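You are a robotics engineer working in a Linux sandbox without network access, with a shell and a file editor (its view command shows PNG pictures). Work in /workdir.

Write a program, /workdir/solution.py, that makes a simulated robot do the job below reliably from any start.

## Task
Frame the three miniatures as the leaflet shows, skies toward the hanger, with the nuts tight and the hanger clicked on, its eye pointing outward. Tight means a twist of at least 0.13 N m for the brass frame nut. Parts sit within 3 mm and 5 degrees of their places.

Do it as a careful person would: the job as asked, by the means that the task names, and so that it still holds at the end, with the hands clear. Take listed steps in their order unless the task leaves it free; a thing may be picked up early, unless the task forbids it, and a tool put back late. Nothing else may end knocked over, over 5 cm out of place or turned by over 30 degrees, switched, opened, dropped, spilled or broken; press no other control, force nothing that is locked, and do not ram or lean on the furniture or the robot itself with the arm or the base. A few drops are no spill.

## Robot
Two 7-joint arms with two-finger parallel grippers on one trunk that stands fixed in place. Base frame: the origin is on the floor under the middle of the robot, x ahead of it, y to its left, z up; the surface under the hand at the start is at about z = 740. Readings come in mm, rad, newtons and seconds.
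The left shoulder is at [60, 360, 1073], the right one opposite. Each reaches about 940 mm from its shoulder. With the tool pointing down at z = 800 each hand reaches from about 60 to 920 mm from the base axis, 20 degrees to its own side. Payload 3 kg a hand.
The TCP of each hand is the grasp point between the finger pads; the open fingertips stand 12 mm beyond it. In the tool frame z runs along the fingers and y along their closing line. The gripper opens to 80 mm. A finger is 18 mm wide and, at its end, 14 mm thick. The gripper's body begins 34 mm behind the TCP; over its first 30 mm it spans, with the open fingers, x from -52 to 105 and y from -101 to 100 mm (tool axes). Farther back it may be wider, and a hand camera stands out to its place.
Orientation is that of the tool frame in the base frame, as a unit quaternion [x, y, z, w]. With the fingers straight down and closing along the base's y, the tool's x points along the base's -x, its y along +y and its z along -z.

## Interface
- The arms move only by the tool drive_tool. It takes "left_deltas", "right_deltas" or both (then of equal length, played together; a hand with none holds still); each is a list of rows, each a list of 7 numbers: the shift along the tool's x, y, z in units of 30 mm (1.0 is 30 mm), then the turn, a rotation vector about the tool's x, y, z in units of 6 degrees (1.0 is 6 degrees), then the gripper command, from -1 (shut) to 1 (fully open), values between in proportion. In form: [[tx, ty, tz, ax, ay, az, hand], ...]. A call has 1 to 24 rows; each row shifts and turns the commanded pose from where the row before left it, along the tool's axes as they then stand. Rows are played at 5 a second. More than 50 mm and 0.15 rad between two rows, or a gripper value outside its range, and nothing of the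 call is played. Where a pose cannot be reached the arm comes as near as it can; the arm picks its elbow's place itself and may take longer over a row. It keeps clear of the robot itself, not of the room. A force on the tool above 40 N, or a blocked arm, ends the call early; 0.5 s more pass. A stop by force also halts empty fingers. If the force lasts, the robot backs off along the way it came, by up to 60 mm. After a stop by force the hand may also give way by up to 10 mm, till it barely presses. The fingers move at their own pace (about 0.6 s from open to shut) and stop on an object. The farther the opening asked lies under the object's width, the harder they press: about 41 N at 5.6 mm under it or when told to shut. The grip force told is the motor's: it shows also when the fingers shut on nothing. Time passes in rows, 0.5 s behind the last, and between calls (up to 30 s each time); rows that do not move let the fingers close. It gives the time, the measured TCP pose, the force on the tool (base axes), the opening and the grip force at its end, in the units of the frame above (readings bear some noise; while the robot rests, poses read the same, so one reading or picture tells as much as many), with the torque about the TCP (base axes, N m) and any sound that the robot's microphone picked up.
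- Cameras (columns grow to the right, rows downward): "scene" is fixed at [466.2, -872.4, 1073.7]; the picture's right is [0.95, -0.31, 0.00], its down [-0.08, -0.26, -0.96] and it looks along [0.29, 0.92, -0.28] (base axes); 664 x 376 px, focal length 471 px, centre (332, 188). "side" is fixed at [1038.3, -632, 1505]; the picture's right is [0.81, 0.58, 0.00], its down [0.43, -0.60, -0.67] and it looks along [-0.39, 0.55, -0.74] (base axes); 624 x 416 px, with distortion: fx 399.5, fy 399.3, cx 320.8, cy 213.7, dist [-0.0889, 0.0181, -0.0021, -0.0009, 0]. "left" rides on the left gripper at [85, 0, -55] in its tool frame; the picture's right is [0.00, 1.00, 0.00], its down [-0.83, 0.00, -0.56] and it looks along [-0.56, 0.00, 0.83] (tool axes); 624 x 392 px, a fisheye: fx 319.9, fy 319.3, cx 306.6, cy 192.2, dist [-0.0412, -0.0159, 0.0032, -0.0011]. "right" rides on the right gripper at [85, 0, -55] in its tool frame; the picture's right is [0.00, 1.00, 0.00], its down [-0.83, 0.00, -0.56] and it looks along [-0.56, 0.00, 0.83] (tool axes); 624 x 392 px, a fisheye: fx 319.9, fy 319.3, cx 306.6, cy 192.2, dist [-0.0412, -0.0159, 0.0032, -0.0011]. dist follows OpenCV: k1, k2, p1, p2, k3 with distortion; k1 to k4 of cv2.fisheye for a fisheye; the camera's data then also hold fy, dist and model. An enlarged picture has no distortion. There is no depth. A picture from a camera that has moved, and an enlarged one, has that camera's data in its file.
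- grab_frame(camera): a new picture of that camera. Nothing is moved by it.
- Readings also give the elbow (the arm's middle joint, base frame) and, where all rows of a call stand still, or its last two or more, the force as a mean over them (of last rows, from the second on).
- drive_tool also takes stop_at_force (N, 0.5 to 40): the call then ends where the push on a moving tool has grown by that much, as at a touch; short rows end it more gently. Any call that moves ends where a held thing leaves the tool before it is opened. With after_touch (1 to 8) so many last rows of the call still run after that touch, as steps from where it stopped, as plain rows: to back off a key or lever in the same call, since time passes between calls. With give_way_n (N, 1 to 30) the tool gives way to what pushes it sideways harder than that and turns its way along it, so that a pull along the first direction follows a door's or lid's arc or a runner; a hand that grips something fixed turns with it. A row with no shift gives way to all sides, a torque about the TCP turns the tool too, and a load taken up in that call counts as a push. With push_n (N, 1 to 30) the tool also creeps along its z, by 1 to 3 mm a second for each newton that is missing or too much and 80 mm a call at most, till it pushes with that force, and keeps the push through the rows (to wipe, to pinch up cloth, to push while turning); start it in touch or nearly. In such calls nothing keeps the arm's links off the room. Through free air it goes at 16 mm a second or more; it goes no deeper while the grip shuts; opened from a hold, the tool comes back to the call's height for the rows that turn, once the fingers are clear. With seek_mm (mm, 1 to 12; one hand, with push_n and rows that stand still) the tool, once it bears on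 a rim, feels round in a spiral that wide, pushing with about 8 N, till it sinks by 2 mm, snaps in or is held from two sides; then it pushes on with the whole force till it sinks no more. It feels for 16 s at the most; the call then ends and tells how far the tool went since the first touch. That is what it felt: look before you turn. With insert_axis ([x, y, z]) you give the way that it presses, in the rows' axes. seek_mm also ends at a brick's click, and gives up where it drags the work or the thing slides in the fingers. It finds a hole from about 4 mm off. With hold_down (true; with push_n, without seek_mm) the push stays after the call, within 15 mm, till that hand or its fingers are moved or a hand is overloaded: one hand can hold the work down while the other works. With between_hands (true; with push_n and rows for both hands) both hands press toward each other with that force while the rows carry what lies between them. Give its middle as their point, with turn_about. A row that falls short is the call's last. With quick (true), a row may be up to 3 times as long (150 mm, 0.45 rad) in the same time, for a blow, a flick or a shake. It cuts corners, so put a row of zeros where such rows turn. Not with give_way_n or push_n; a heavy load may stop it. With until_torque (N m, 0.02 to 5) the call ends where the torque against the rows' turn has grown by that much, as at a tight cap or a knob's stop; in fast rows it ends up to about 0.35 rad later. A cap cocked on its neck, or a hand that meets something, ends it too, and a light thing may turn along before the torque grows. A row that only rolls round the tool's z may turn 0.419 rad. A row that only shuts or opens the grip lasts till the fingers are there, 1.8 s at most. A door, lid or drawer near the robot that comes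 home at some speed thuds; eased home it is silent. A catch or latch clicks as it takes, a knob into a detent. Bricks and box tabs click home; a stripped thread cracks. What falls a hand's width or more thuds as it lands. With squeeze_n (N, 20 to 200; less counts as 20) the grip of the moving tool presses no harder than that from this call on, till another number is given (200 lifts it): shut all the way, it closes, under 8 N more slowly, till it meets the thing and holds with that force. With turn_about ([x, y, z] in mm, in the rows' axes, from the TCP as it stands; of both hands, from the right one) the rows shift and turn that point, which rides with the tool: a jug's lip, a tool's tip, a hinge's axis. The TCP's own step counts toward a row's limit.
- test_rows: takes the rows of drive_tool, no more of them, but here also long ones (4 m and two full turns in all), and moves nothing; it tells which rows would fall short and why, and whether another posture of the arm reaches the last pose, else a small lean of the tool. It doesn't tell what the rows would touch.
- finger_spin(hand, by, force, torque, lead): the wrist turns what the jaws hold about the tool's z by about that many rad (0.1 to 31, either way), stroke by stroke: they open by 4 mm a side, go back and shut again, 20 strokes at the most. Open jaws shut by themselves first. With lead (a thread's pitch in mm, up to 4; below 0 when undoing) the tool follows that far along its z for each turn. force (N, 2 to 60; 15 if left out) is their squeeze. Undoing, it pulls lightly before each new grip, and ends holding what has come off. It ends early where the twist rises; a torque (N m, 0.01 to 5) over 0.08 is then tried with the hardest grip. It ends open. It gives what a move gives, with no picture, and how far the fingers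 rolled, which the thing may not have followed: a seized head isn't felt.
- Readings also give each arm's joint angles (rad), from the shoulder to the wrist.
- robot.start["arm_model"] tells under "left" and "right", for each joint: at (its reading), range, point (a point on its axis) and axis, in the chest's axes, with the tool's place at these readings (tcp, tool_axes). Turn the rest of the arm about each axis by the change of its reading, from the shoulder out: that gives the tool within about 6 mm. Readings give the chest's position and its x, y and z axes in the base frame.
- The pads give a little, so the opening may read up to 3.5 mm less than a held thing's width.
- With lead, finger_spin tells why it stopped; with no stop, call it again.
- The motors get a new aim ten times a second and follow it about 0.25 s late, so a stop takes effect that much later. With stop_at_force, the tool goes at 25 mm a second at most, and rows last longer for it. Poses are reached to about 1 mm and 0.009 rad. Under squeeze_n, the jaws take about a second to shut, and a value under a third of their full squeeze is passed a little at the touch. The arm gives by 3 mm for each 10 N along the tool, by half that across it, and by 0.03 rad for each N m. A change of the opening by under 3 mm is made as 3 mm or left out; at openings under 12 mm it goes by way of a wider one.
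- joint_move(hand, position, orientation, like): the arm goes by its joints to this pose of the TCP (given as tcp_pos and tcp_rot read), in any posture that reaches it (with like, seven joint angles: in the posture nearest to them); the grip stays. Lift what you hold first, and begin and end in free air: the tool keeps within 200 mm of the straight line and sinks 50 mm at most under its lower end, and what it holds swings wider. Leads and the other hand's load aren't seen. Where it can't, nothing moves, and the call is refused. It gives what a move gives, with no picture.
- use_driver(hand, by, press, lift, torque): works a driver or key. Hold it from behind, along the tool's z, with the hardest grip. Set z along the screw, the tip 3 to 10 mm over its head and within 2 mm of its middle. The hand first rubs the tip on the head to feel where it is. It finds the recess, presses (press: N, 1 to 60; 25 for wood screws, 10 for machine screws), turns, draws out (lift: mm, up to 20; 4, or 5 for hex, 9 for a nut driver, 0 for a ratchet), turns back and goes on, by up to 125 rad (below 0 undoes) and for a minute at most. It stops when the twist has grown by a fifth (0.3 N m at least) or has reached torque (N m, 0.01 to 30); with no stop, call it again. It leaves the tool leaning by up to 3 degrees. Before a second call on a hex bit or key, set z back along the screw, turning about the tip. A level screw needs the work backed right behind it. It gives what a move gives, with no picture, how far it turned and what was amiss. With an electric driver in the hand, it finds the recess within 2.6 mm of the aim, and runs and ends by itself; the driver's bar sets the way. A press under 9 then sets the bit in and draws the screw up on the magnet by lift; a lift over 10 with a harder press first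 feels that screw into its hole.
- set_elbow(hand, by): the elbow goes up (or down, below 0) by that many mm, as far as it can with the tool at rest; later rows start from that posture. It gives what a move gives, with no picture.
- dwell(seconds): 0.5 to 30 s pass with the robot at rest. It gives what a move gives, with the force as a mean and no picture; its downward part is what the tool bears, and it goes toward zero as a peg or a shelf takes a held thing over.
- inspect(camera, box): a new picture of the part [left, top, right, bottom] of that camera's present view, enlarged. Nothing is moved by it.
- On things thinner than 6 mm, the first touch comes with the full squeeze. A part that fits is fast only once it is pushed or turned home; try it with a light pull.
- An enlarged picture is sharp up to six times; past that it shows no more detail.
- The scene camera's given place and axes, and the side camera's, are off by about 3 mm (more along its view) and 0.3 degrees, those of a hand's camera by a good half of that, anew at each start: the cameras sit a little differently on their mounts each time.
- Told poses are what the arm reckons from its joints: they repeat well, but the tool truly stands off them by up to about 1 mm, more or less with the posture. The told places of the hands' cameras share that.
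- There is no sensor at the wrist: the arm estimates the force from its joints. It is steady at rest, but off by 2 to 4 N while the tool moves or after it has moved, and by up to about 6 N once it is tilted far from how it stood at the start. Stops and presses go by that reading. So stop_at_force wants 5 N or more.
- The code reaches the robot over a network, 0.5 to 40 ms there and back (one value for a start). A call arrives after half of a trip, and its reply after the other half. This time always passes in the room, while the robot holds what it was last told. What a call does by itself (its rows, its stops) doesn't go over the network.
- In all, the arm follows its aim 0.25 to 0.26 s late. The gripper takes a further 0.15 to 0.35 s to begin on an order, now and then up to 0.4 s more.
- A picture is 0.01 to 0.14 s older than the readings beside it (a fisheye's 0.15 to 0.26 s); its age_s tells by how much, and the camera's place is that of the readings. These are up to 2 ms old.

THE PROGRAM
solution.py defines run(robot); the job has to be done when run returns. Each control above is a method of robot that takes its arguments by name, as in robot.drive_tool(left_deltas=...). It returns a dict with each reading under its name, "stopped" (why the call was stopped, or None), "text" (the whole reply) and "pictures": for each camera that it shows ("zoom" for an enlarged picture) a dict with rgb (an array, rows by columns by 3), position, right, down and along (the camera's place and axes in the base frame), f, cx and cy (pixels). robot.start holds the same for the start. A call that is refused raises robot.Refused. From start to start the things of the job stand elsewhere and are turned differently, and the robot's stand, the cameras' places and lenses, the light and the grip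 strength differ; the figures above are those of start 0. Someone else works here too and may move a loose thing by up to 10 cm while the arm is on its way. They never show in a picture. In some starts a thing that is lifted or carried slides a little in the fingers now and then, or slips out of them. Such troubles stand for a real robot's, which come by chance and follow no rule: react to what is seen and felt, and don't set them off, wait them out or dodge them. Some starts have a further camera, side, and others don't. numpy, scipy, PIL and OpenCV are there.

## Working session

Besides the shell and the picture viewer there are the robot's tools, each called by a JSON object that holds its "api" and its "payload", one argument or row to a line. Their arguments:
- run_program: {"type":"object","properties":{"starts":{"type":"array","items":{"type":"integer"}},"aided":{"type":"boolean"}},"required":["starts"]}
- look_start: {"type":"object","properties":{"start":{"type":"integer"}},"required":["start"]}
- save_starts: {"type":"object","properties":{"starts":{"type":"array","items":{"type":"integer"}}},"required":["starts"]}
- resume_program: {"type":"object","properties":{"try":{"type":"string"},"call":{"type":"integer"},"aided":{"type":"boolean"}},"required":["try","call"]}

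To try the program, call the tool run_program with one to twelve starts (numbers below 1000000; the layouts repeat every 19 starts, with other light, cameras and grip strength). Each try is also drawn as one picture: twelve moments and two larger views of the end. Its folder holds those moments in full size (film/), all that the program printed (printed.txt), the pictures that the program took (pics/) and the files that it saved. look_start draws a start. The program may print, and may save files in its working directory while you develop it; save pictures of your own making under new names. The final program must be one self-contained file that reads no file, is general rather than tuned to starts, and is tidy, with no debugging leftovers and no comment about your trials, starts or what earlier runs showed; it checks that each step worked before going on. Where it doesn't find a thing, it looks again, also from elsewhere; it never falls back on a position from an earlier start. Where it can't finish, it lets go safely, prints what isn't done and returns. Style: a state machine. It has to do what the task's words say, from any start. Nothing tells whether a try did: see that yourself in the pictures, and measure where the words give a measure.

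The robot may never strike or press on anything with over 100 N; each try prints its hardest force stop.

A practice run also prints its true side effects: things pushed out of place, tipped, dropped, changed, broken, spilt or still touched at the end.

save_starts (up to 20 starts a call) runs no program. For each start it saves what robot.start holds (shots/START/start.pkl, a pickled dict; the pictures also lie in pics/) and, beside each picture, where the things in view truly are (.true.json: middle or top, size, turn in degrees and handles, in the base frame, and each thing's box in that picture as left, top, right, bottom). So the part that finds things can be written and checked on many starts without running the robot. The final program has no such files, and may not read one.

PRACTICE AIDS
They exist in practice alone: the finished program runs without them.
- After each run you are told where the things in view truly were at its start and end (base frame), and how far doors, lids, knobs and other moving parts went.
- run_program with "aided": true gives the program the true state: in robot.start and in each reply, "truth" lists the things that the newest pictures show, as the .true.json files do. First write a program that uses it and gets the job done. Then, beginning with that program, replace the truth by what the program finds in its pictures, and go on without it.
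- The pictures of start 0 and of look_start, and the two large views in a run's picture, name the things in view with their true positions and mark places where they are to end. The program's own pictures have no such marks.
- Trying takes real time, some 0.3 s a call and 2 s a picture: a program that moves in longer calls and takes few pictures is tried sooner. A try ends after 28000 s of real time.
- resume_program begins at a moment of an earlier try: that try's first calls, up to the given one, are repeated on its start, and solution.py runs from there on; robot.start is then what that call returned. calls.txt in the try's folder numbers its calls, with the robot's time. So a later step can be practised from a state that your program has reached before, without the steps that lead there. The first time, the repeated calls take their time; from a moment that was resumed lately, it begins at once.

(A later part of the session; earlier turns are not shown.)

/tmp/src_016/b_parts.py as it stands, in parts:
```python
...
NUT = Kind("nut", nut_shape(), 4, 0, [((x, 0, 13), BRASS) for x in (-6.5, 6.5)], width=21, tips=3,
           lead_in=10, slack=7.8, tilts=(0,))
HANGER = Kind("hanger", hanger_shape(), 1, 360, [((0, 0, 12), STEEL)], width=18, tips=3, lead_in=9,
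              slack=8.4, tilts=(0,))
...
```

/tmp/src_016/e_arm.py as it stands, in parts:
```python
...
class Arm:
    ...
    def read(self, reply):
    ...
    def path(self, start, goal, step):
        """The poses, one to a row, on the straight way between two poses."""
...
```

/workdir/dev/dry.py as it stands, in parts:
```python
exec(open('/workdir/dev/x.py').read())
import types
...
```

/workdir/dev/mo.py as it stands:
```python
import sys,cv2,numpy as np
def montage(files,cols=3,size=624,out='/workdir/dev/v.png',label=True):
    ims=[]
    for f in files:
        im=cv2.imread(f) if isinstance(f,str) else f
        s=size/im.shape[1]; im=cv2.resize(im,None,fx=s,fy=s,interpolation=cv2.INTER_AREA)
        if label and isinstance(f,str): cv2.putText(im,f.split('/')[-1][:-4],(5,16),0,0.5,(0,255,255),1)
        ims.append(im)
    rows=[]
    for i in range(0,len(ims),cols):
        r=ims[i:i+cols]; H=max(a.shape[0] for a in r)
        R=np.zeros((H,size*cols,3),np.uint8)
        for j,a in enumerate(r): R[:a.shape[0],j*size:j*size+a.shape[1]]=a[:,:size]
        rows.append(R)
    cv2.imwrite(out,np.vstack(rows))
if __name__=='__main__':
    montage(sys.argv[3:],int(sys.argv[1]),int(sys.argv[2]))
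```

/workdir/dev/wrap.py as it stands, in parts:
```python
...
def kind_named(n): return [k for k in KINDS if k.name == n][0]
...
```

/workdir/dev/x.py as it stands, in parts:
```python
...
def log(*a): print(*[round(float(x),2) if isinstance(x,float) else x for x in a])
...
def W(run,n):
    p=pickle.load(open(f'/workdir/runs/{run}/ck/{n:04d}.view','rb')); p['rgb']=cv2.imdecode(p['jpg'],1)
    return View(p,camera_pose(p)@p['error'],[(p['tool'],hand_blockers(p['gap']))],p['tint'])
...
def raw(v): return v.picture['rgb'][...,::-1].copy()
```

{"api": "run_program", "payload": {
  "starts": [3,4,5,8,11,13,15,16,20,24],
  "aided": true
}}

```text
start 3: the program ran to its end; ended at 379 s after 189 calls; force stops 0; side effects: none; picture: runs/017_start3/film.png
truly, at the start (base frame, mm): frame back middle [740.0, 150.0, 763.0], turned -90.0 degrees; pink dawn miniature middle [665.0, 460.0, 754.0], turned -90.0 degrees; cream spacer middle [551.0, 556.0, 754.0], turned -93.0 degrees; clear pane middle [777.0, 548.0, 753.0], turned -90.0 degrees; blue noon miniature middle [667.0, 368.0, 754.0], turned -92.0 degrees; cream spacer middle [555.0, 451.0, 754.0], turned -94.0 degrees; clear pane middle [777.0, 462.0, 753.0], turned -86.0 degrees; orange dusk miniature middle [665.0, 548.0, 754.0], turned -90.0 degrees; cream spacer middle [553.0, 372.0, 754.0], turned -90.0 degrees; clear pane middle [779.0, 366.0, 753.0], turned -93.0 degrees; short frame bar middle [621.0, -95.0, 748.0], turned 22.0 degrees; short frame bar middle [718.0, -173.0, 748.0], turned -154.0 degrees; short frame bar middle [636.0, -309.0, 748.0], turned 12.0 degrees; short frame bar middle [850.0, -159.0, 748.0], turned -67.0 degrees; long frame rail middle [537.0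, 136.0, 745.0], turned -89.0 degrees; long frame rail middle [590.0, 145.0, 745.0], turned -90.0 degrees
truly, at the end (base frame, mm): frame back middle [740.0, 150.0, 763.0], turned -90.0 degrees; pink dawn miniature middle [725.0, 226.0, 754.0], turned -90.0 degrees; cream spacer middle [551.0, 556.0, 754.0], turned -93.0 degrees; clear pane middle [777.0, 548.0, 753.0], turned -90.0 degrees; blue noon miniature middle [708.0, 189.0, 765.0], turned -77.0 degrees; cream spacer middle [555.0, 451.0, 754.0], turned -94.0 degrees; clear pane middle [748.0, 253.0, 773.0], turned -83.0 degrees; orange dusk miniature middle [698.0, 271.0, 766.0], turned -95.0 degrees; cream spacer middle [553.0, 372.0, 754.0], turned -90.0 degrees; clear pane middle [751.0, 307.0, 761.0], turned -90.0 degrees; short frame bar middle [684.0, -34.0, 750.0], turned -78.0 degrees; short frame bar middle [746.0, -60.0, 753.0], turned -36.0 degrees; short frame bar middle [622.0, 5.0, 753.0], turned -30.0 degrees; short frame bar middle [850.0, -159.0, 748.0], turned -67.0 degrees; long frame rail middle [536.0, 130.0, 745.0], turned -89.0 degrees; long frame rail middle [590.0, 145.0, 745.0], turned -90.0 degrees

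start 4: the program ran to its end; ended at 660 s after 340 calls; force stops 0; side effects: none; picture: runs/017_start4/film.png
truly, at the start (base frame, mm): frame back middle [590.0, 200.0, 763.0], turned -90.0 degrees; pink dawn miniature middle [514.0, 519.0, 754.0], turned -87.0 degrees; cream spacer middle [403.0, 598.0, 754.0], turned -90.0 degrees; clear pane middle [627.0, 598.0, 753.0], turned -90.0 degrees; blue noon miniature middle [515.0, 422.0, 754.0], turned -90.0 degrees; cream spacer middle [398.0, 514.0, 754.0], turned -89.0 degrees; clear pane middle [629.0, 502.0, 753.0], turned -87.0 degrees; orange dusk miniature middle [511.0, 604.0, 754.0], turned -85.0 degrees; cream spacer middle [407.0, 410.0, 754.0], turned -89.0 degrees; clear pane middle [627.0, 413.0, 753.0], turned -89.0 degrees; short frame bar middle [585.0, -7.0, 748.0], turned -117.0 degrees; short frame bar middle [600.0, -78.0, 748.0], turned -91.0 degrees; short frame bar middle [768.0, -94.0, 748.0], turned 112.0 degrees; short frame bar middle [687.0, -166.0, 748.0], turned -91.0 degrees; long frame rail middle [346.0, 224.0, 745.0], turned -90.0 degrees; long frame rail middle [430.0, 215.0, 745.0], turned -90.0 degrees
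truly, at the end (base frame, mm): frame back middle [590.0, 199.0, 763.0], turned -90.0 degrees; pink dawn miniature middle [575.0, 276.0, 754.0], turned -90.0 degrees; cream spacer middle [575.0, 123.0, 759.0], turned -90.0 degrees; clear pane middle [576.0, 124.0, 762.0], turned -90.0 degrees; blue noon miniature middle [575.0, 199.0, 754.0], turned -89.0 degrees; cream spacer middle [574.0, 198.0, 759.0], turned -90.0 degrees; clear pane middle [575.0, 199.0, 762.0], turned -90.0 degrees; orange dusk miniature middle [576.0, 123.0, 754.0], turned -90.0 degrees; cream spacer middle [575.0, 275.0, 759.0], turned -90.0 degrees; clear pane middle [575.0, 274.0, 762.0], turned -90.0 degrees; short frame bar middle [575.0, 313.0, 764.0], turned -90.0 degrees; short frame bar middle [579.0, 203.0, 772.0], turned 68.0 degrees; short frame bar middle [649.0, 14.0, 748.0], turned 99.0 degrees; short frame bar middle [580.0, 141.0, 772.0], turned 92.0 degrees; long frame rail middle [346.0, 223.0, 745.0], turned -90.0 degrees; long frame rail middle [583.0, 199.0, 785.0], turned -92.0 degrees

start 5: the program ran to its end; ended at 518 s after 274 calls; force stops 0; side effects: none; picture: runs/017_start5/film.png
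truly, at the start (base frame, mm): frame back middle [690.0, 100.0, 763.0], turned -90.0 degrees; pink dawn miniature middle [615.0, 410.0, 754.0], turned -90.0 degrees; cream spacer middle [504.0, 484.0, 754.0], turned -93.0 degrees; clear pane middle [727.0, 490.0, 753.0], turned -90.0 degrees; blue noon miniature middle [615.0, 322.0, 754.0], turned -90.0 degrees; cream spacer middle [503.0, 410.0, 754.0], turned -90.0 degrees; clear pane middle [727.0, 410.0, 753.0], turned -90.0 degrees; orange dusk miniature middle [615.0, 498.0, 754.0], turned -90.0 degrees; cream spacer middle [498.0, 331.0, 754.0], turned -91.0 degrees; clear pane middle [726.0, 322.0, 753.0], turned -90.0 degrees; short frame bar middle [704.0, -116.0, 748.0], turned -74.0 degrees; short frame bar middle [799.0, -239.0, 748.0], turned -97.0 degrees; short frame bar middle [580.0, -206.0, 748.0], turned 3.0 degrees; short frame bar middle [608.0, -350.0, 748.0], turned 75.0 degrees; long frame rail middle [487.0, 82.0, 745.0], turned -87.0 degrees; long frame rail middle [540.0, 95.0, 745.0], turned -90.0 degrees
truly, at the end (base frame, mm): frame back middle [690.0, 100.0, 763.0], turned -90.0 degrees; pink dawn miniature middle [675.0, 176.0, 754.0], turned -90.0 degrees; cream spacer middle [676.0, 24.0, 759.0], turned -90.0 degrees; clear pane middle [690.0, 158.0, 774.0], turned -79.0 degrees; blue noon miniature middle [675.0, 100.0, 754.0], turned -90.0 degrees; cream spacer middle [676.0, 99.0, 759.0], turned -90.0 degrees; clear pane middle [699.0, 255.0, 755.0], turned -90.0 degrees; orange dusk miniature middle [675.0, 24.0, 754.0], turned -90.0 degrees; cream spacer middle [676.0, 175.0, 759.0], turned -90.0 degrees; clear pane middle [676.0, 176.0, 762.0], turned -90.0 degrees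; short frame bar middle [676.0, 62.0, 764.0], turned -89.0 degrees; short frame bar middle [799.0, -239.0, 748.0], turned -97.0 degrees; short frame bar middle [581.0, -205.0, 748.0], turned -10.0 degrees; short frame bar middle [608.0, -350.0, 748.0], turned 75.0 degrees; long frame rail middle [487.0, 75.0, 745.0], turned -87.0 degrees; long frame rail middle [538.0, 95.0, 745.0], turned -90.0 degrees

start 8: the program ran to its end; ended at 626 s after 342 calls; force stops 0; side effects: none; picture: runs/017_start8/film.png
truly, at the start (base frame, mm): frame back middle [672.0, 203.0, 763.0], turned -89.0 degrees; pink dawn miniature middle [616.0, 500.0, 754.0], turned -88.0 degrees; cream spacer middle [506.0, 584.0, 754.0], turned -87.0 degrees; clear pane middle [727.0, 598.0, 753.0], turned -90.0 degrees; blue noon miniature middle [617.0, 408.0, 754.0], turned -91.0 degrees; cream spacer middle [503.0, 510.0, 754.0], turned -90.0 degrees; clear pane middle [725.0, 514.0, 753.0], turned -90.0 degrees; orange dusk miniature middle [615.0, 598.0, 754.0], turned -90.0 degrees; cream spacer middle [503.0, 422.0, 754.0], turned -90.0 degrees; clear pane middle [727.0, 437.0, 753.0], turned -89.0 degrees; short frame bar middle [727.0, -29.0, 748.0], turned -82.0 degrees; short frame bar middle [740.0, 31.0, 750.0], turned 96.0 degrees; short frame bar middle [482.0, -25.0, 748.0], turned -45.0 degrees; short frame bar middle [687.0, -142.0, 748.0], turned -87.0 degrees; long frame rail middle [448.0, 218.0, 745.0], turned -87.0 degrees; long frame rail middle [522.0, 187.0, 745.0], turned -93.0 degrees
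truly, at the end (base frame, mm): frame back middle [672.0, 203.0, 763.0], turned -89.0 degrees; pink dawn miniature middle [657.0, 279.0, 754.0], turned -89.0 degrees; cream spacer middle [658.0, 127.0, 759.0], turned -89.0 degrees; clear pane middle [658.0, 128.0, 762.0], turned -89.0 degrees; blue noon miniature middle [657.0, 203.0, 754.0], turned -89.0 degrees; cream spacer middle [658.0, 203.0, 759.0], turned -90.0 degrees; clear pane middle [658.0, 203.0, 762.0], turned -89.0 degrees; orange dusk miniature middle [658.0, 127.0, 754.0], turned -89.0 degrees; cream spacer middle [657.0, 279.0, 759.0], turned -89.0 degrees; clear pane middle [657.0, 279.0, 762.0], turned -90.0 degrees; short frame bar middle [676.0, -8.0, 748.0], turned 110.0 degrees; short frame bar middle [656.0, 317.0, 764.0], turned 90.0 degrees; short frame bar middle [640.0, 140.0, 772.0], turned -94.0 degrees; short frame bar middle [678.0, -69.0, 748.0], turned -87.0 degrees; long frame rail middle [448.0, 213.0, 745.0], turned -87.0 degrees; long frame rail middle [544.0, 181.0, 745.0], turned -96.0 degrees

start 11: the program ran to its end; ended at 720 s after 247 calls; force stops 0; side effects: none; picture: runs/017_start11/film.png
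truly, at the start (base frame, mm): frame back middle [740.0, 100.0, 763.0], turned -90.0 degrees; pink dawn miniature middle [667.0, 414.0, 754.0], turned -92.0 degrees; cream spacer middle [557.0, 506.0, 754.0], turned -92.0 degrees; clear pane middle [777.0, 498.0, 753.0], turned -90.0 degrees; blue noon miniature middle [663.0, 340.0, 754.0], turned -87.0 degrees; cream spacer middle [553.0, 421.0, 754.0], turned -89.0 degrees; clear pane middle [779.0, 416.0, 753.0], turned -87.0 degrees; orange dusk miniature middle [665.0, 498.0, 754.0], turned -90.0 degrees; cream spacer middle [553.0, 322.0, 754.0], turned -90.0 degrees; clear pane middle [777.0, 322.0, 753.0], turned -90.0 degrees; short frame bar middle [896.0, 105.0, 748.0], turned -179.0 degrees; short frame bar middle [833.0, -126.0, 748.0], turned -25.0 degrees; short frame bar middle [838.0, -278.0, 748.0], turned 113.0 degrees; short frame bar middle [622.0, -315.0, 748.0], turned -70.0 degrees; long frame rail middle [523.0, 94.0, 745.0], turned 87.0 degrees; long frame rail middle [583.0, 100.0, 745.0], turned -92.0 degrees
truly, at the end (base frame, mm): frame back middle [715.0, 99.0, 763.0], turned -91.0 degrees; pink dawn miniature middle [704.0, 254.0, 756.0], turned -91.0 degrees; cream spacer middle [558.0, 509.0, 754.0], turned -92.0 degrees; clear pane middle [777.0, 498.0, 753.0], turned -90.0 degrees; blue noon miniature middle [663.0, 340.0, 754.0], turned -87.0 degrees; cream spacer middle [553.0, 421.0, 754.0], turned -89.0 degrees; clear pane middle [779.0, 416.0, 753.0], turned -87.0 degrees; orange dusk miniature middle [665.0, 498.0, 754.0], turned -90.0 degrees; cream spacer middle [553.0, 322.0, 754.0], turned -90.0 degrees; clear pane middle [777.0, 322.0, 753.0], turned -90.0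 degrees; short frame bar middle [896.0, 105.0, 748.0], turned -179.0 degrees; short frame bar middle [833.0, -126.0, 748.0], turned -25.0 degrees; short frame bar middle [838.0, -278.0, 748.0], turned 113.0 degrees; short frame bar middle [622.0, -315.0, 748.0], turned -70.0 degrees; long frame rail middle [523.0, 94.0, 745.0], turned 87.0 degrees; long frame rail middle [583.0, 100.0, 745.0], turned -92.0 degrees
Setback: the pink miniature slipped out of the fingers.
Setback: the pink miniature is not where it was seen.
Setback: the fingers did not close on the pink miniature.
Setback: no hand can get at the pink miniature.
Setback: no hand can get at the pink miniature.
Setback: the work makes no headway.
Setback: the fingers did not close on the pink miniature.
Setback: no hand can get at the pink miniature.
Setback: no hand can get at the pink miniature.
Setback: the fingers landed on something beside the pink miniature.
Not done: pink miniature, blue miniature, orange miniature, spacer, spacer, spacer, pane, pane, pane, bar, bar, bar, bar, rail, rail, nut, nut, nut, nut, hanger

start 13: the program ran to its end; ended at 537 s after 225 calls; force stops 0; side effects: none; picture: runs/017_start13/film.png
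truly, at the start (base frame, mm): frame back middle [640.0, 200.0, 763.0], turned -90.0 degrees; pink dawn miniature middle [565.0, 510.0, 754.0], turned -90.0 degrees; cream spacer middle [453.0, 598.0, 754.0], turned -90.0 degrees; clear pane middle [677.0, 598.0, 753.0], turned -90.0 degrees; blue noon miniature middle [565.0, 422.0, 754.0], turned -90.0 degrees; cream spacer middle [455.0, 511.0, 754.0], turned -89.0 degrees; clear pane middle [677.0, 517.0, 753.0], turned -87.0 degrees; orange dusk miniature middle [565.0, 598.0, 754.0], turned -90.0 degrees; cream spacer middle [453.0, 422.0, 754.0], turned -90.0 degrees; clear pane middle [681.0, 443.0, 753.0], turned -91.0 degrees; short frame bar middle [479.0, -14.0, 748.0], turned 70.0 degrees; short frame bar middle [603.0, -77.0, 748.0], turned -90.0 degrees; short frame bar middle [619.0, -161.0, 748.0], turned -85.0 degrees; short frame bar middle [775.0, 38.0, 748.0], turned -12.0 degrees; long frame rail middle [413.0, 190.0, 745.0], turned -86.0 degrees; long frame rail middle [491.0, 220.0, 745.0], turned -93.0 degrees
truly, at the end (base frame, mm): frame back middle [640.0, 200.0, 763.0], turned -90.0 degrees; pink dawn miniature middle [625.0, 276.0, 754.0], turned -90.0 degrees; cream spacer middle [453.0, 598.0, 754.0], turned -90.0 degrees; clear pane middle [677.0, 598.0, 753.0], turned -90.0 degrees; blue noon miniature middle [625.0, 204.0, 761.0], turned -90.0 degrees; cream spacer middle [455.0, 511.0, 754.0], turned -89.0 degrees; clear pane middle [677.0, 517.0, 753.0], turned -87.0 degrees; orange dusk miniature middle [565.0, 598.0, 754.0], turned -90.0 degrees; cream spacer middle [453.0, 422.0, 754.0], turned -90.0 degrees; clear pane middle [681.0, 443.0, 753.0], turned -91.0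 degrees; short frame bar middle [479.0, -14.0, 748.0], turned 70.0 degrees; short frame bar middle [603.0, -77.0, 748.0], turned -90.0 degrees; short frame bar middle [619.0, -161.0, 748.0], turned -85.0 degrees; short frame bar middle [775.0, 38.0, 748.0], turned -12.0 degrees; long frame rail middle [413.0, 190.0, 745.0], turned -86.0 degrees; long frame rail middle [491.0, 220.0, 745.0], turned -93.0 degrees
Setback: the blue miniature slipped out of the fingers.
Setback: no hand can get at the blue miniature.
Setback: no blue miniature is to be seen.
Setback: no hand can get at the blue miniature.
Setback: no blue miniature is to be seen.
Setback: no hand can get at the blue miniature.
Setback: the work makes no headway.
Setback: no blue miniature is to be seen.
Setback: no hand can get at the blue miniature.
Setback: no blue miniature is to be seen.
Not done: blue miniature, orange miniature, spacer, spacer, spacer, pane, pane, pane, bar, bar, bar, bar, rail, rail, nut, nut, nut, nut, hanger

start 15: the program ran to its end; ended at 311 s after 157 calls; force stops 0; side effects: none; picture: runs/017_start15/film.png
truly, at the start (base frame, mm): frame back middle [690.0, 0.0, 763.0], turned -90.0 degrees; pink dawn miniature middle [615.0, 310.0, 754.0], turned -90.0 degrees; cream spacer middle [503.0, 398.0, 754.0], turned -90.0 degrees; clear pane middle [727.0, 398.0, 753.0], turned -90.0 degrees; blue noon miniature middle [615.0, 222.0, 754.0], turned -90.0 degrees; cream spacer middle [504.0, 301.0, 754.0], turned -89.0 degrees; clear pane middle [727.0, 305.0, 753.0], turned -87.0 degrees; orange dusk miniature middle [617.0, 391.0, 754.0], turned -91.0 degrees; cream spacer middle [503.0, 222.0, 754.0], turned -90.0 degrees; clear pane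 middle [727.0, 222.0, 753.0], turned -90.0 degrees; short frame bar middle [836.0, -261.0, 748.0], turned -86.0 degrees; short frame bar middle [515.0, -442.0, 748.0], turned -77.0 degrees; short frame bar middle [685.0, -309.0, 748.0], turned -90.0 degrees; short frame bar middle [790.0, -374.0, 748.0], turned -96.0 degrees; long frame rail middle [467.0, -1.0, 745.0], turned -84.0 degrees; long frame rail middle [560.0, 41.0, 745.0], turned 93.0 degrees
truly, at the end (base frame, mm): frame back middle [690.0, 0.0, 763.0], turned -90.0 degrees; pink dawn miniature middle [642.0, 261.0, 758.0], turned -77.0 degrees; cream spacer middle [503.0, 398.0, 754.0], turned -90.0 degrees; clear pane middle [727.0, 398.0, 753.0], turned -90.0 degrees; blue noon miniature middle [615.0, 222.0, 754.0], turned -90.0 degrees; cream spacer middle [504.0, 301.0, 754.0], turned -89.0 degrees; clear pane middle [727.0, 305.0, 753.0], turned -87.0 degrees; orange dusk miniature middle [616.0, 389.0, 754.0], turned -91.0 degrees; cream spacer middle [652.0, 91.0, 763.0], turned -94.0 degrees; clear pane middle [727.0, 222.0, 753.0], turned -90.0 degrees; short frame bar middle [747.0, -17.0, 770.0], turned -90.0 degrees; short frame bar middle [515.0, -442.0, 748.0], turned -77.0 degrees; short frame bar middle [675.0, 42.0, 764.0], turned -90.0 degrees; short frame bar middle [666.0, -57.0, 764.0], turned -86.0 degrees; long frame rail middle [467.0, -1.0, 745.0], turned -84.0 degrees; long frame rail middle [560.0, 41.0, 745.0], turned 93.0 degrees

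start 16: the program ran to its end; ended at 648 s after 325 calls; force stops 0; side effects: none; picture: runs/017_start16/film.png
truly, at the start (base frame, mm): frame back middle [608.0, 91.0, 763.0], turned -84.0 degrees; pink dawn miniature middle [515.0, 410.0, 754.0], turned -90.0 degrees; cream spacer middle [401.0, 504.0, 754.0], turned -86.0 degrees; clear pane middle [630.0, 494.0, 753.0], turned -89.0 degrees; blue noon miniature middle [516.0, 312.0, 754.0], turned -94.0 degrees; cream spacer middle [402.0, 424.0, 754.0], turned -96.0 degrees; clear pane middle [632.0, 411.0, 753.0], turned -90.0 degrees; orange dusk miniature middle [515.0, 498.0, 754.0], turned -90.0 degrees; cream spacer middle [403.0, 322.0, 754.0], turned -90.0 degrees; clear pane middle [627.0, 321.0, 753.0], turned -91.0 degrees; short frame bar middle [623.0, -177.0, 748.0], turned -140.0 degrees; short frame bar middle [363.0, -214.0, 748.0], turned -13.0 degrees; short frame bar middle [437.0, -288.0, 748.0], turned 171.0 degrees; short frame bar middle [702.0, -279.0, 748.0], turned 102.0 degrees; long frame rail middle [391.0, 119.0, 745.0], turned -92.0 degrees; long frame rail middle [448.0, 96.0, 745.0], turned -90.0 degrees
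truly, at the end (base frame, mm): frame back middle [608.0, 90.0, 763.0], turned -84.0 degrees; pink dawn miniature middle [586.0, 165.0, 754.0], turned -84.0 degrees; cream spacer middle [601.0, 12.0, 759.0], turned -84.0 degrees; clear pane middle [603.0, 48.0, 765.0], turned -85.0 degrees; blue noon miniature middle [593.0, 89.0, 754.0], turned -84.0 degrees; cream spacer middle [594.0, 88.0, 759.0], turned -84.0 degrees; clear pane middle [599.0, 127.0, 765.0], turned -85.0 degrees; orange dusk miniature middle [601.0, 13.0, 754.0], turned -84.0 degrees; cream spacer middle [586.0, 165.0, 759.0], turned -84.0 degrees; clear pane middle [585.0, 163.0, 762.0], turned -84.0 degrees; short frame bar middle [630.0, -89.0, 748.0], turned 118.0 degrees; short frame bar middle [503.0, 6.0, 759.0], turned 51.0 degrees; short frame bar middle [437.0, -288.0, 748.0], turned 171.0 degrees; short frame bar middle [606.0, 123.0, 775.0], turned -88.0 degrees; long frame rail middle [390.0, 117.0, 745.0], turned -92.0 degrees; long frame rail middle [461.0, 130.0, 745.0], turned -90.0 degrees
Setback: the fingers landed on something beside the orange miniature.

start 20: the program ran to its end; ended at 588 s after 306 calls; force stops 0; side effects: none; picture: runs/017_start20/film.png
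truly, at the start (base frame, mm): frame back middle [617.0, 174.0, 763.0], turned 107.0 degrees; pink dawn miniature middle [515.0, 460.0, 754.0], turned -90.0 degrees; cream spacer middle [400.0, 560.0, 754.0], turned -91.0 degrees; clear pane middle [628.0, 540.0, 753.0], turned -92.0 degrees; blue noon miniature middle [516.0, 384.0, 754.0], turned -95.0 degrees; cream spacer middle [403.0, 460.0, 754.0], turned -90.0 degrees; clear pane middle [627.0, 460.0, 753.0], turned -90.0 degrees; orange dusk miniature middle [515.0, 549.0, 754.0], turned -93.0 degrees; cream spacer middle [406.0, 370.0, 754.0], turned -90.0 degrees; clear pane middle [628.0, 374.0, 753.0], turned -94.0 degrees; short frame bar middle [534.0, -52.0, 748.0], turned -97.0 degrees; short frame bar middle [576.0, -131.0, 748.0], turned 108.0 degrees; short frame bar middle [595.0, -211.0, 748.0], turned 83.0 degrees; short frame bar middle [407.0, -328.0, 748.0], turned -98.0 degrees; long frame rail middle [367.0, 65.0, 745.0], turned -79.0 degrees; long frame rail middle [451.0, 140.0, 745.0], turned -90.0 degrees
truly, at the end (base frame, mm): frame back middle [618.0, 173.0, 763.0], turned 107.0 degrees; pink dawn miniature middle [654.0, 105.0, 754.0], turned 107.0 degrees; cream spacer middle [653.0, 106.0, 759.0], turned -73.0 degrees; clear pane middle [625.0, 339.0, 761.0], turned -85.0 degrees; blue noon miniature middle [632.0, 178.0, 754.0], turned 107.0 degrees; cream spacer middle [632.0, 178.0, 759.0], turned -73.0 degrees; clear pane middle [637.0, 274.0, 778.0], turned -93.0 degrees; orange dusk miniature middle [610.0, 251.0, 754.0], turned 107.0 degrees; cream spacer middle [610.0, 251.0, 759.0], turned -73.0 degrees; clear pane middle [610.0, 250.0, 762.0], turned -73.0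 degrees; short frame bar middle [556.0, 70.0, 756.0], turned -93.0 degrees; short frame bar middle [638.0, -43.0, 748.0], turned -82.0 degrees; short frame bar middle [625.0, 190.0, 768.0], turned 105.0 degrees; short frame bar middle [407.0, -328.0, 748.0], turned -98.0 degrees; long frame rail middle [367.0, 59.0, 745.0], turned -79.0 degrees; long frame rail middle [473.0, 146.0, 746.0], turned -89.0 degrees

start 24: the program ran to its end; ended at 373 s after 175 calls; force stops 0; side effects: none; picture: runs/017_start24/film.png
truly, at the start (base frame, mm): frame back middle [690.0, 100.0, 763.0], turned -90.0 degrees; pink dawn miniature middle [615.0, 410.0, 754.0], turned -90.0 degrees; cream spacer middle [504.0, 485.0, 754.0], turned -93.0 degrees; clear pane middle [727.0, 490.0, 753.0], turned -90.0 degrees; blue noon miniature middle [615.0, 322.0, 754.0], turned -90.0 degrees; cream spacer middle [503.0, 410.0, 754.0], turned -90.0 degrees; clear pane middle [727.0, 410.0, 753.0], turned -90.0 degrees; orange dusk miniature middle [615.0, 498.0, 754.0], turned -90.0 degrees; cream spacer middle [498.0, 331.0, 754.0], turned -91.0 degrees; clear pane middle [726.0, 322.0, 753.0], turned -90.0 degrees; short frame bar middle [704.0, -116.0, 748.0], turned -74.0 degrees; short frame bar middle [799.0, -239.0, 748.0], turned -97.0 degrees; short frame bar middle [580.0, -206.0, 748.0], turned 3.0 degrees; short frame bar middle [608.0, -350.0, 748.0], turned 75.0 degrees; long frame rail middle [487.0, 82.0, 745.0], turned -87.0 degrees; long frame rail middle [540.0, 95.0, 745.0], turned -90.0 degrees
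truly, at the end (base frame, mm): frame back middle [690.0, 100.0, 763.0], turned -90.0 degrees; pink dawn miniature middle [675.0, 176.0, 754.0], turned -90.0 degrees; cream spacer middle [504.0, 485.0, 754.0], turned -93.0 degrees; clear pane middle [727.0, 490.0, 753.0], turned -90.0 degrees; blue noon miniature middle [675.0, 100.0, 754.0], turned -91.0 degrees; cream spacer middle [503.0, 410.0, 754.0], turned -90.0 degrees; clear pane middle [727.0, 410.0, 753.0], turned -90.0 degrees; orange dusk miniature middle [615.0, 498.0, 754.0], turned -90.0 degrees; cream spacer middle [647.0, 72.0, 776.0], turned -90.0 degrees; clear pane middle [711.0, 270.0, 750.0], turned -90.0 degrees; short frame bar middle [688.0, -86.0, 751.0], turned -68.0 degrees; short frame bar middle [799.0, -239.0, 748.0], turned -97.0 degrees; short frame bar middle [612.0, -72.0, 751.0], turned -85.0 degrees; short frame bar middle [608.0, -350.0, 748.0], turned 75.0 degrees; long frame rail middle [487.0, 79.0, 745.0], turned -87.0 degrees; long frame rail middle [648.0, 93.0, 769.0], turned -89.0 degrees
```

```bash
cd /workdir && export OMP_NUM_THREADS=1; grep -h "pressdrag\|failed" runs/017*/log.txt | cut -c1-75; cat >> dev/x.py <<'E'
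def drops(runs):
    out=[]
    for r in runs:
        for l in open(f'/workdir/runs/{r}/log.txt'):
            if 'DROP' in l: n,ns,P=eval(l.split('DROP')[1]); out.append((r,kind_named(n),ns,np.array(P)))
    return out
R17=[os.path.basename(d) for d in sorted(glob.glob('/workdir/runs/017_*'))]
E
python3 - <<'E'
exec(open('dev/x.py').read())
D=drops(R17); print(len(D)); 
ims=[]
for i,(r,k,ns,P) in enumerate(D):
    if k in (NUT,HANGER):
        im=raw(W(r,ns[0])); cv2.putText(im,f'{i} {k.name}',(10,50),0,1.6,(255,255,255),3); ims.append(im)
print(im.shape,len(ims))
montage(ims,7,280)
E
```

```text
   pressdrag orange miniature [-0.2  1.7  2.2] [-1.2 -0.5  0.6] [([617.0, 3
   failed blue miniature the fingers landed on something beside the blue mi
   pressdrag rail [-0.1  1.2 -0.8] [ 0.4  1.5 -0.9] [([391.0, 119.0, 745.0]
   failed rail the fingers landed on something beside the rail
   pressdrag rail [-0.6 -0.7 -0.3] [ 0.  -0.2  0.3] [([367.0, 65.0, 745.0],
   pressdrag rail [ 0.4 -0.5 -0.6] [ 0.3 -0.3 -1.3] [([487.0, 82.0, 745.0],
   failed orange miniature the fingers landed on something beside the orang
   pressdrag rail [-0.9 -1.   0.6] [-1.1  1.5  0.4] [([537.0, 136.0, 745.0]
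   pressdrag rail [ 0.9 -1.1  2.2] [0.2 1.8 0.2] [([346.0, 224.0, 745.0], -
   failed nut the fingers did not close on the nut
   failed nut the nut is not where it was seen
   failed nut the nut is not where it was seen
   pressdrag rail [-0.3 -0.4  1. ] [-2.1  1.8  0.4] [([487.0, 82.0, 745.0],
   pressdrag rail [ 0.3 -0.8 -1. ] [0.5 0.7 0.3] [([448.0, 218.0, 745.0], -
62
(624, 624, 3) 21
```

View /workdir/dev/v.png

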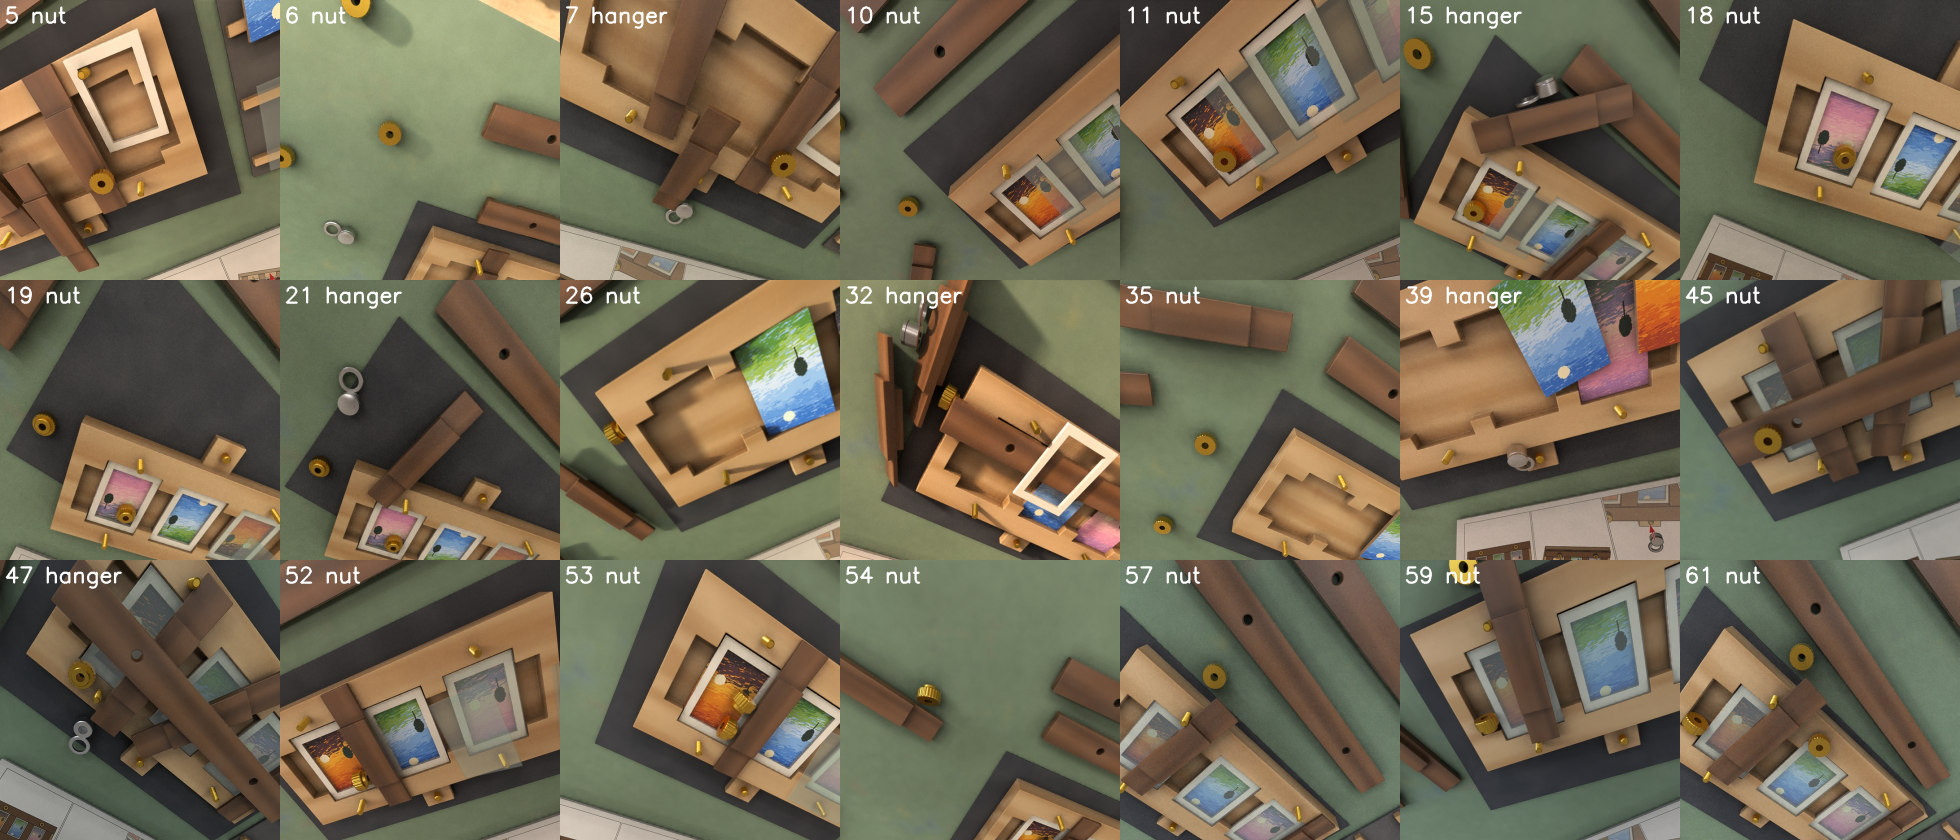

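```bash
cd /workdir && export OMP_NUM_THREADS=1; python3 - <<'E'
exec(open('dev/x.py').read())
D=drops(R17)
ims=[]
for i,(r,k,ns,P) in enumerate(D):
    if k not in (NUT,HANGER):
        im=raw(W(r,ns[0])); cv2.putText(im,f'{i} {k.name[:6]}',(10,50),0,1.8,(255,255,0),4); ims.append(im)
montage(ims,9,220)
E
```

```text
(no output)
```

View /workdir/dev/v.png

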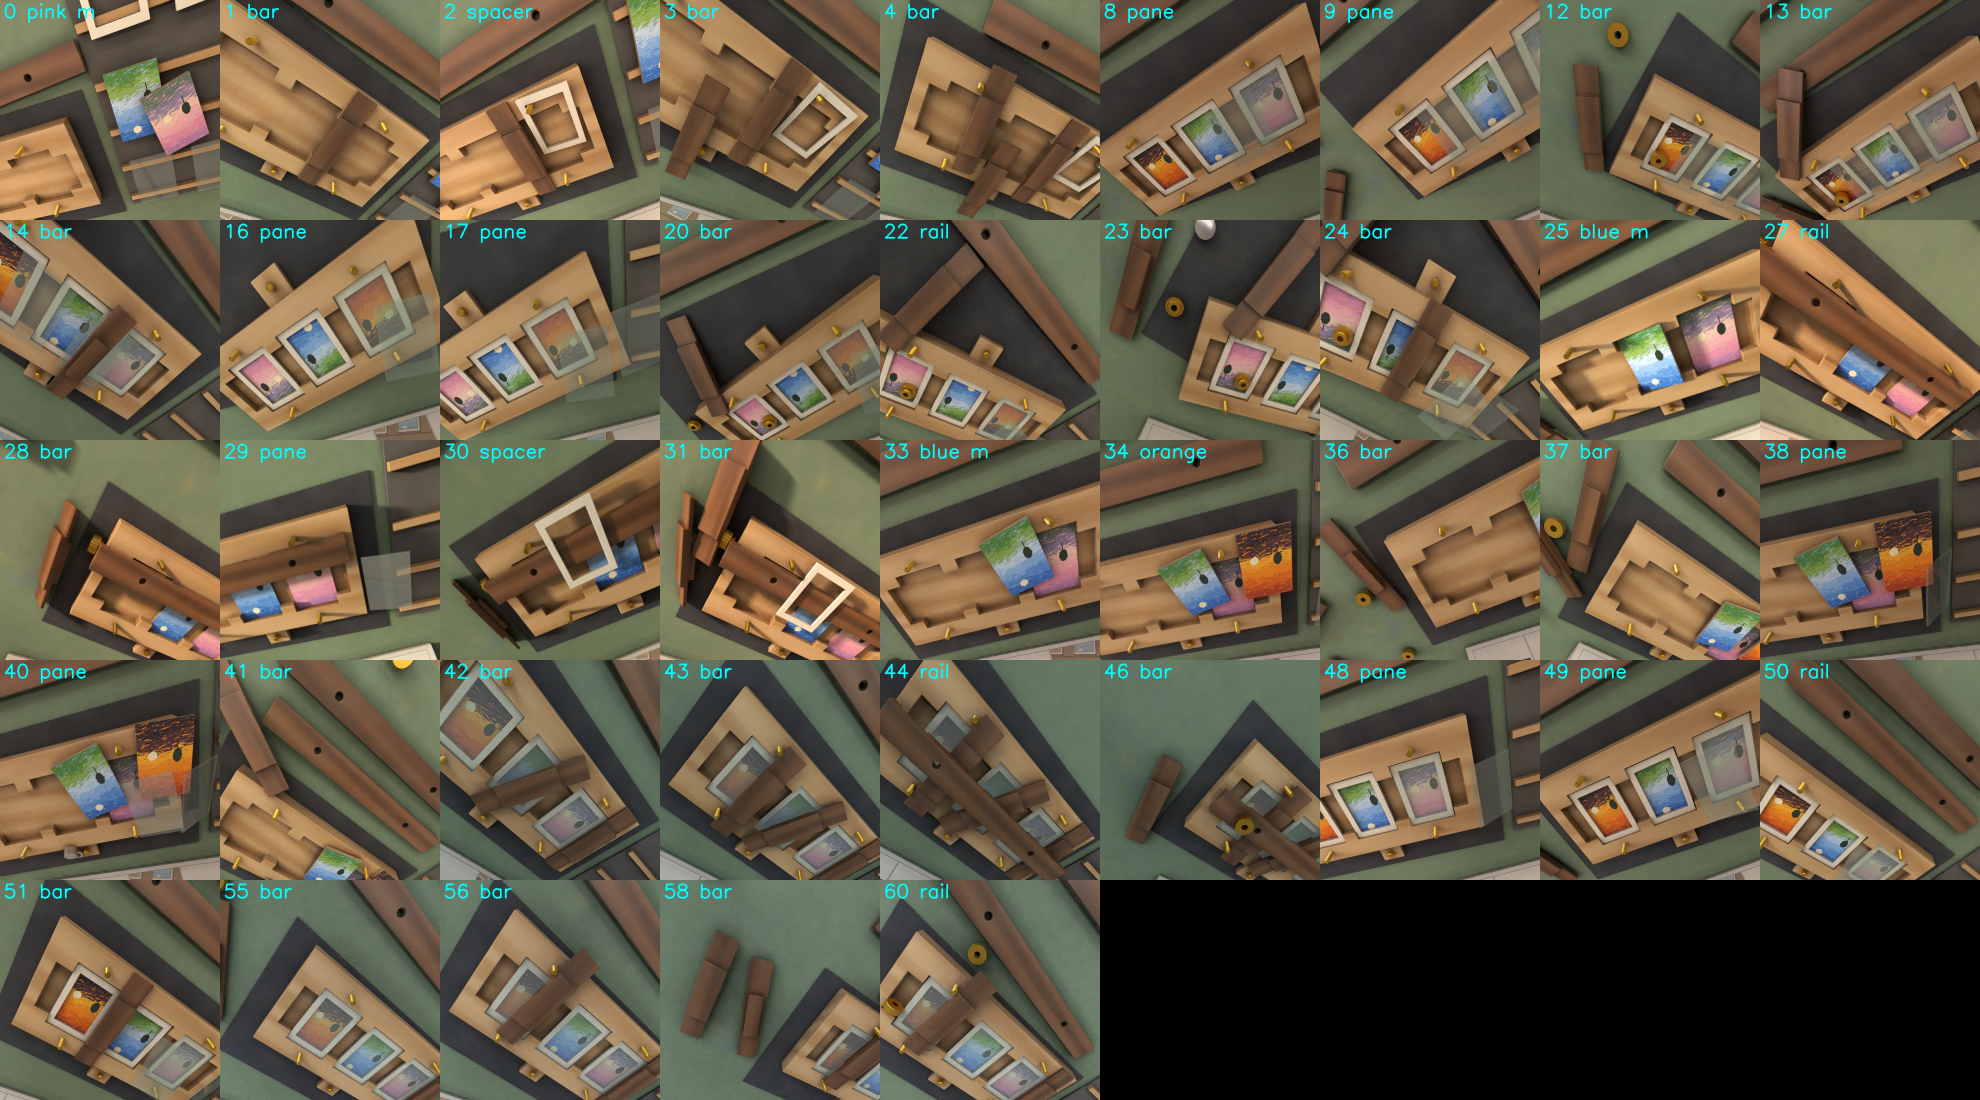

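```bash
cd /workdir && export OMP_NUM_THREADS=1; python3 - <<'E'
exec(open('dev/x.py').read())
D=drops(R17)
ims=[]
for i,(u,v) in ((19,(43,145)),(21,(38,187)),(18,(165,158)),(54,(88,133)),(47,(80,175)),(32,(75,45)),(47,(80,115)),(53,(178,152)),(39,(120,180)),(15,(140,92))):
    r,k,ns,P=D[i]; im=raw(W(r,ns[0])); u,v=int(u*624/280),int(v*624/280); im=cv2.resize(im[max(0,v-55):v+55,max(0,u-55):u+55],(330,330),interpolation=cv2.INTER_CUBIC); ims.append(im)
montage(ims,5,330)
E
grep -n "def draw" -A8 dev/w.py
```

```text
7:def draw(view,shape,pose,im=None,col=None):
8-    if im is None: im=view.picture['rgb'][...,::-1].copy()
9-    ch=visible_edges(view,shape,pose)
10-    if ch.sum()==0: return im
11-    px,n,_=edge_geometry(view,shape,pose,ch); o,s=edge_offsets(view,px,n,2.0)
12-    for p,oo,ss in zip(px,o,s): cv2.circle(im,tuple(np.round(p*16).astype(int)),16,col or ((0,255,0) if abs(oo)<0.9 and ss>0.5 else (0,0,255)),-1,cv2.LINE_AA,4)
13-    return im
14-def bundle(make,par,free,obs,iters=4,prior=1.0,reach=3.0,spacing=3.0):
15-    """obs: list of [view,pose,freedom]; refines par (dict) for keys in free"""
```

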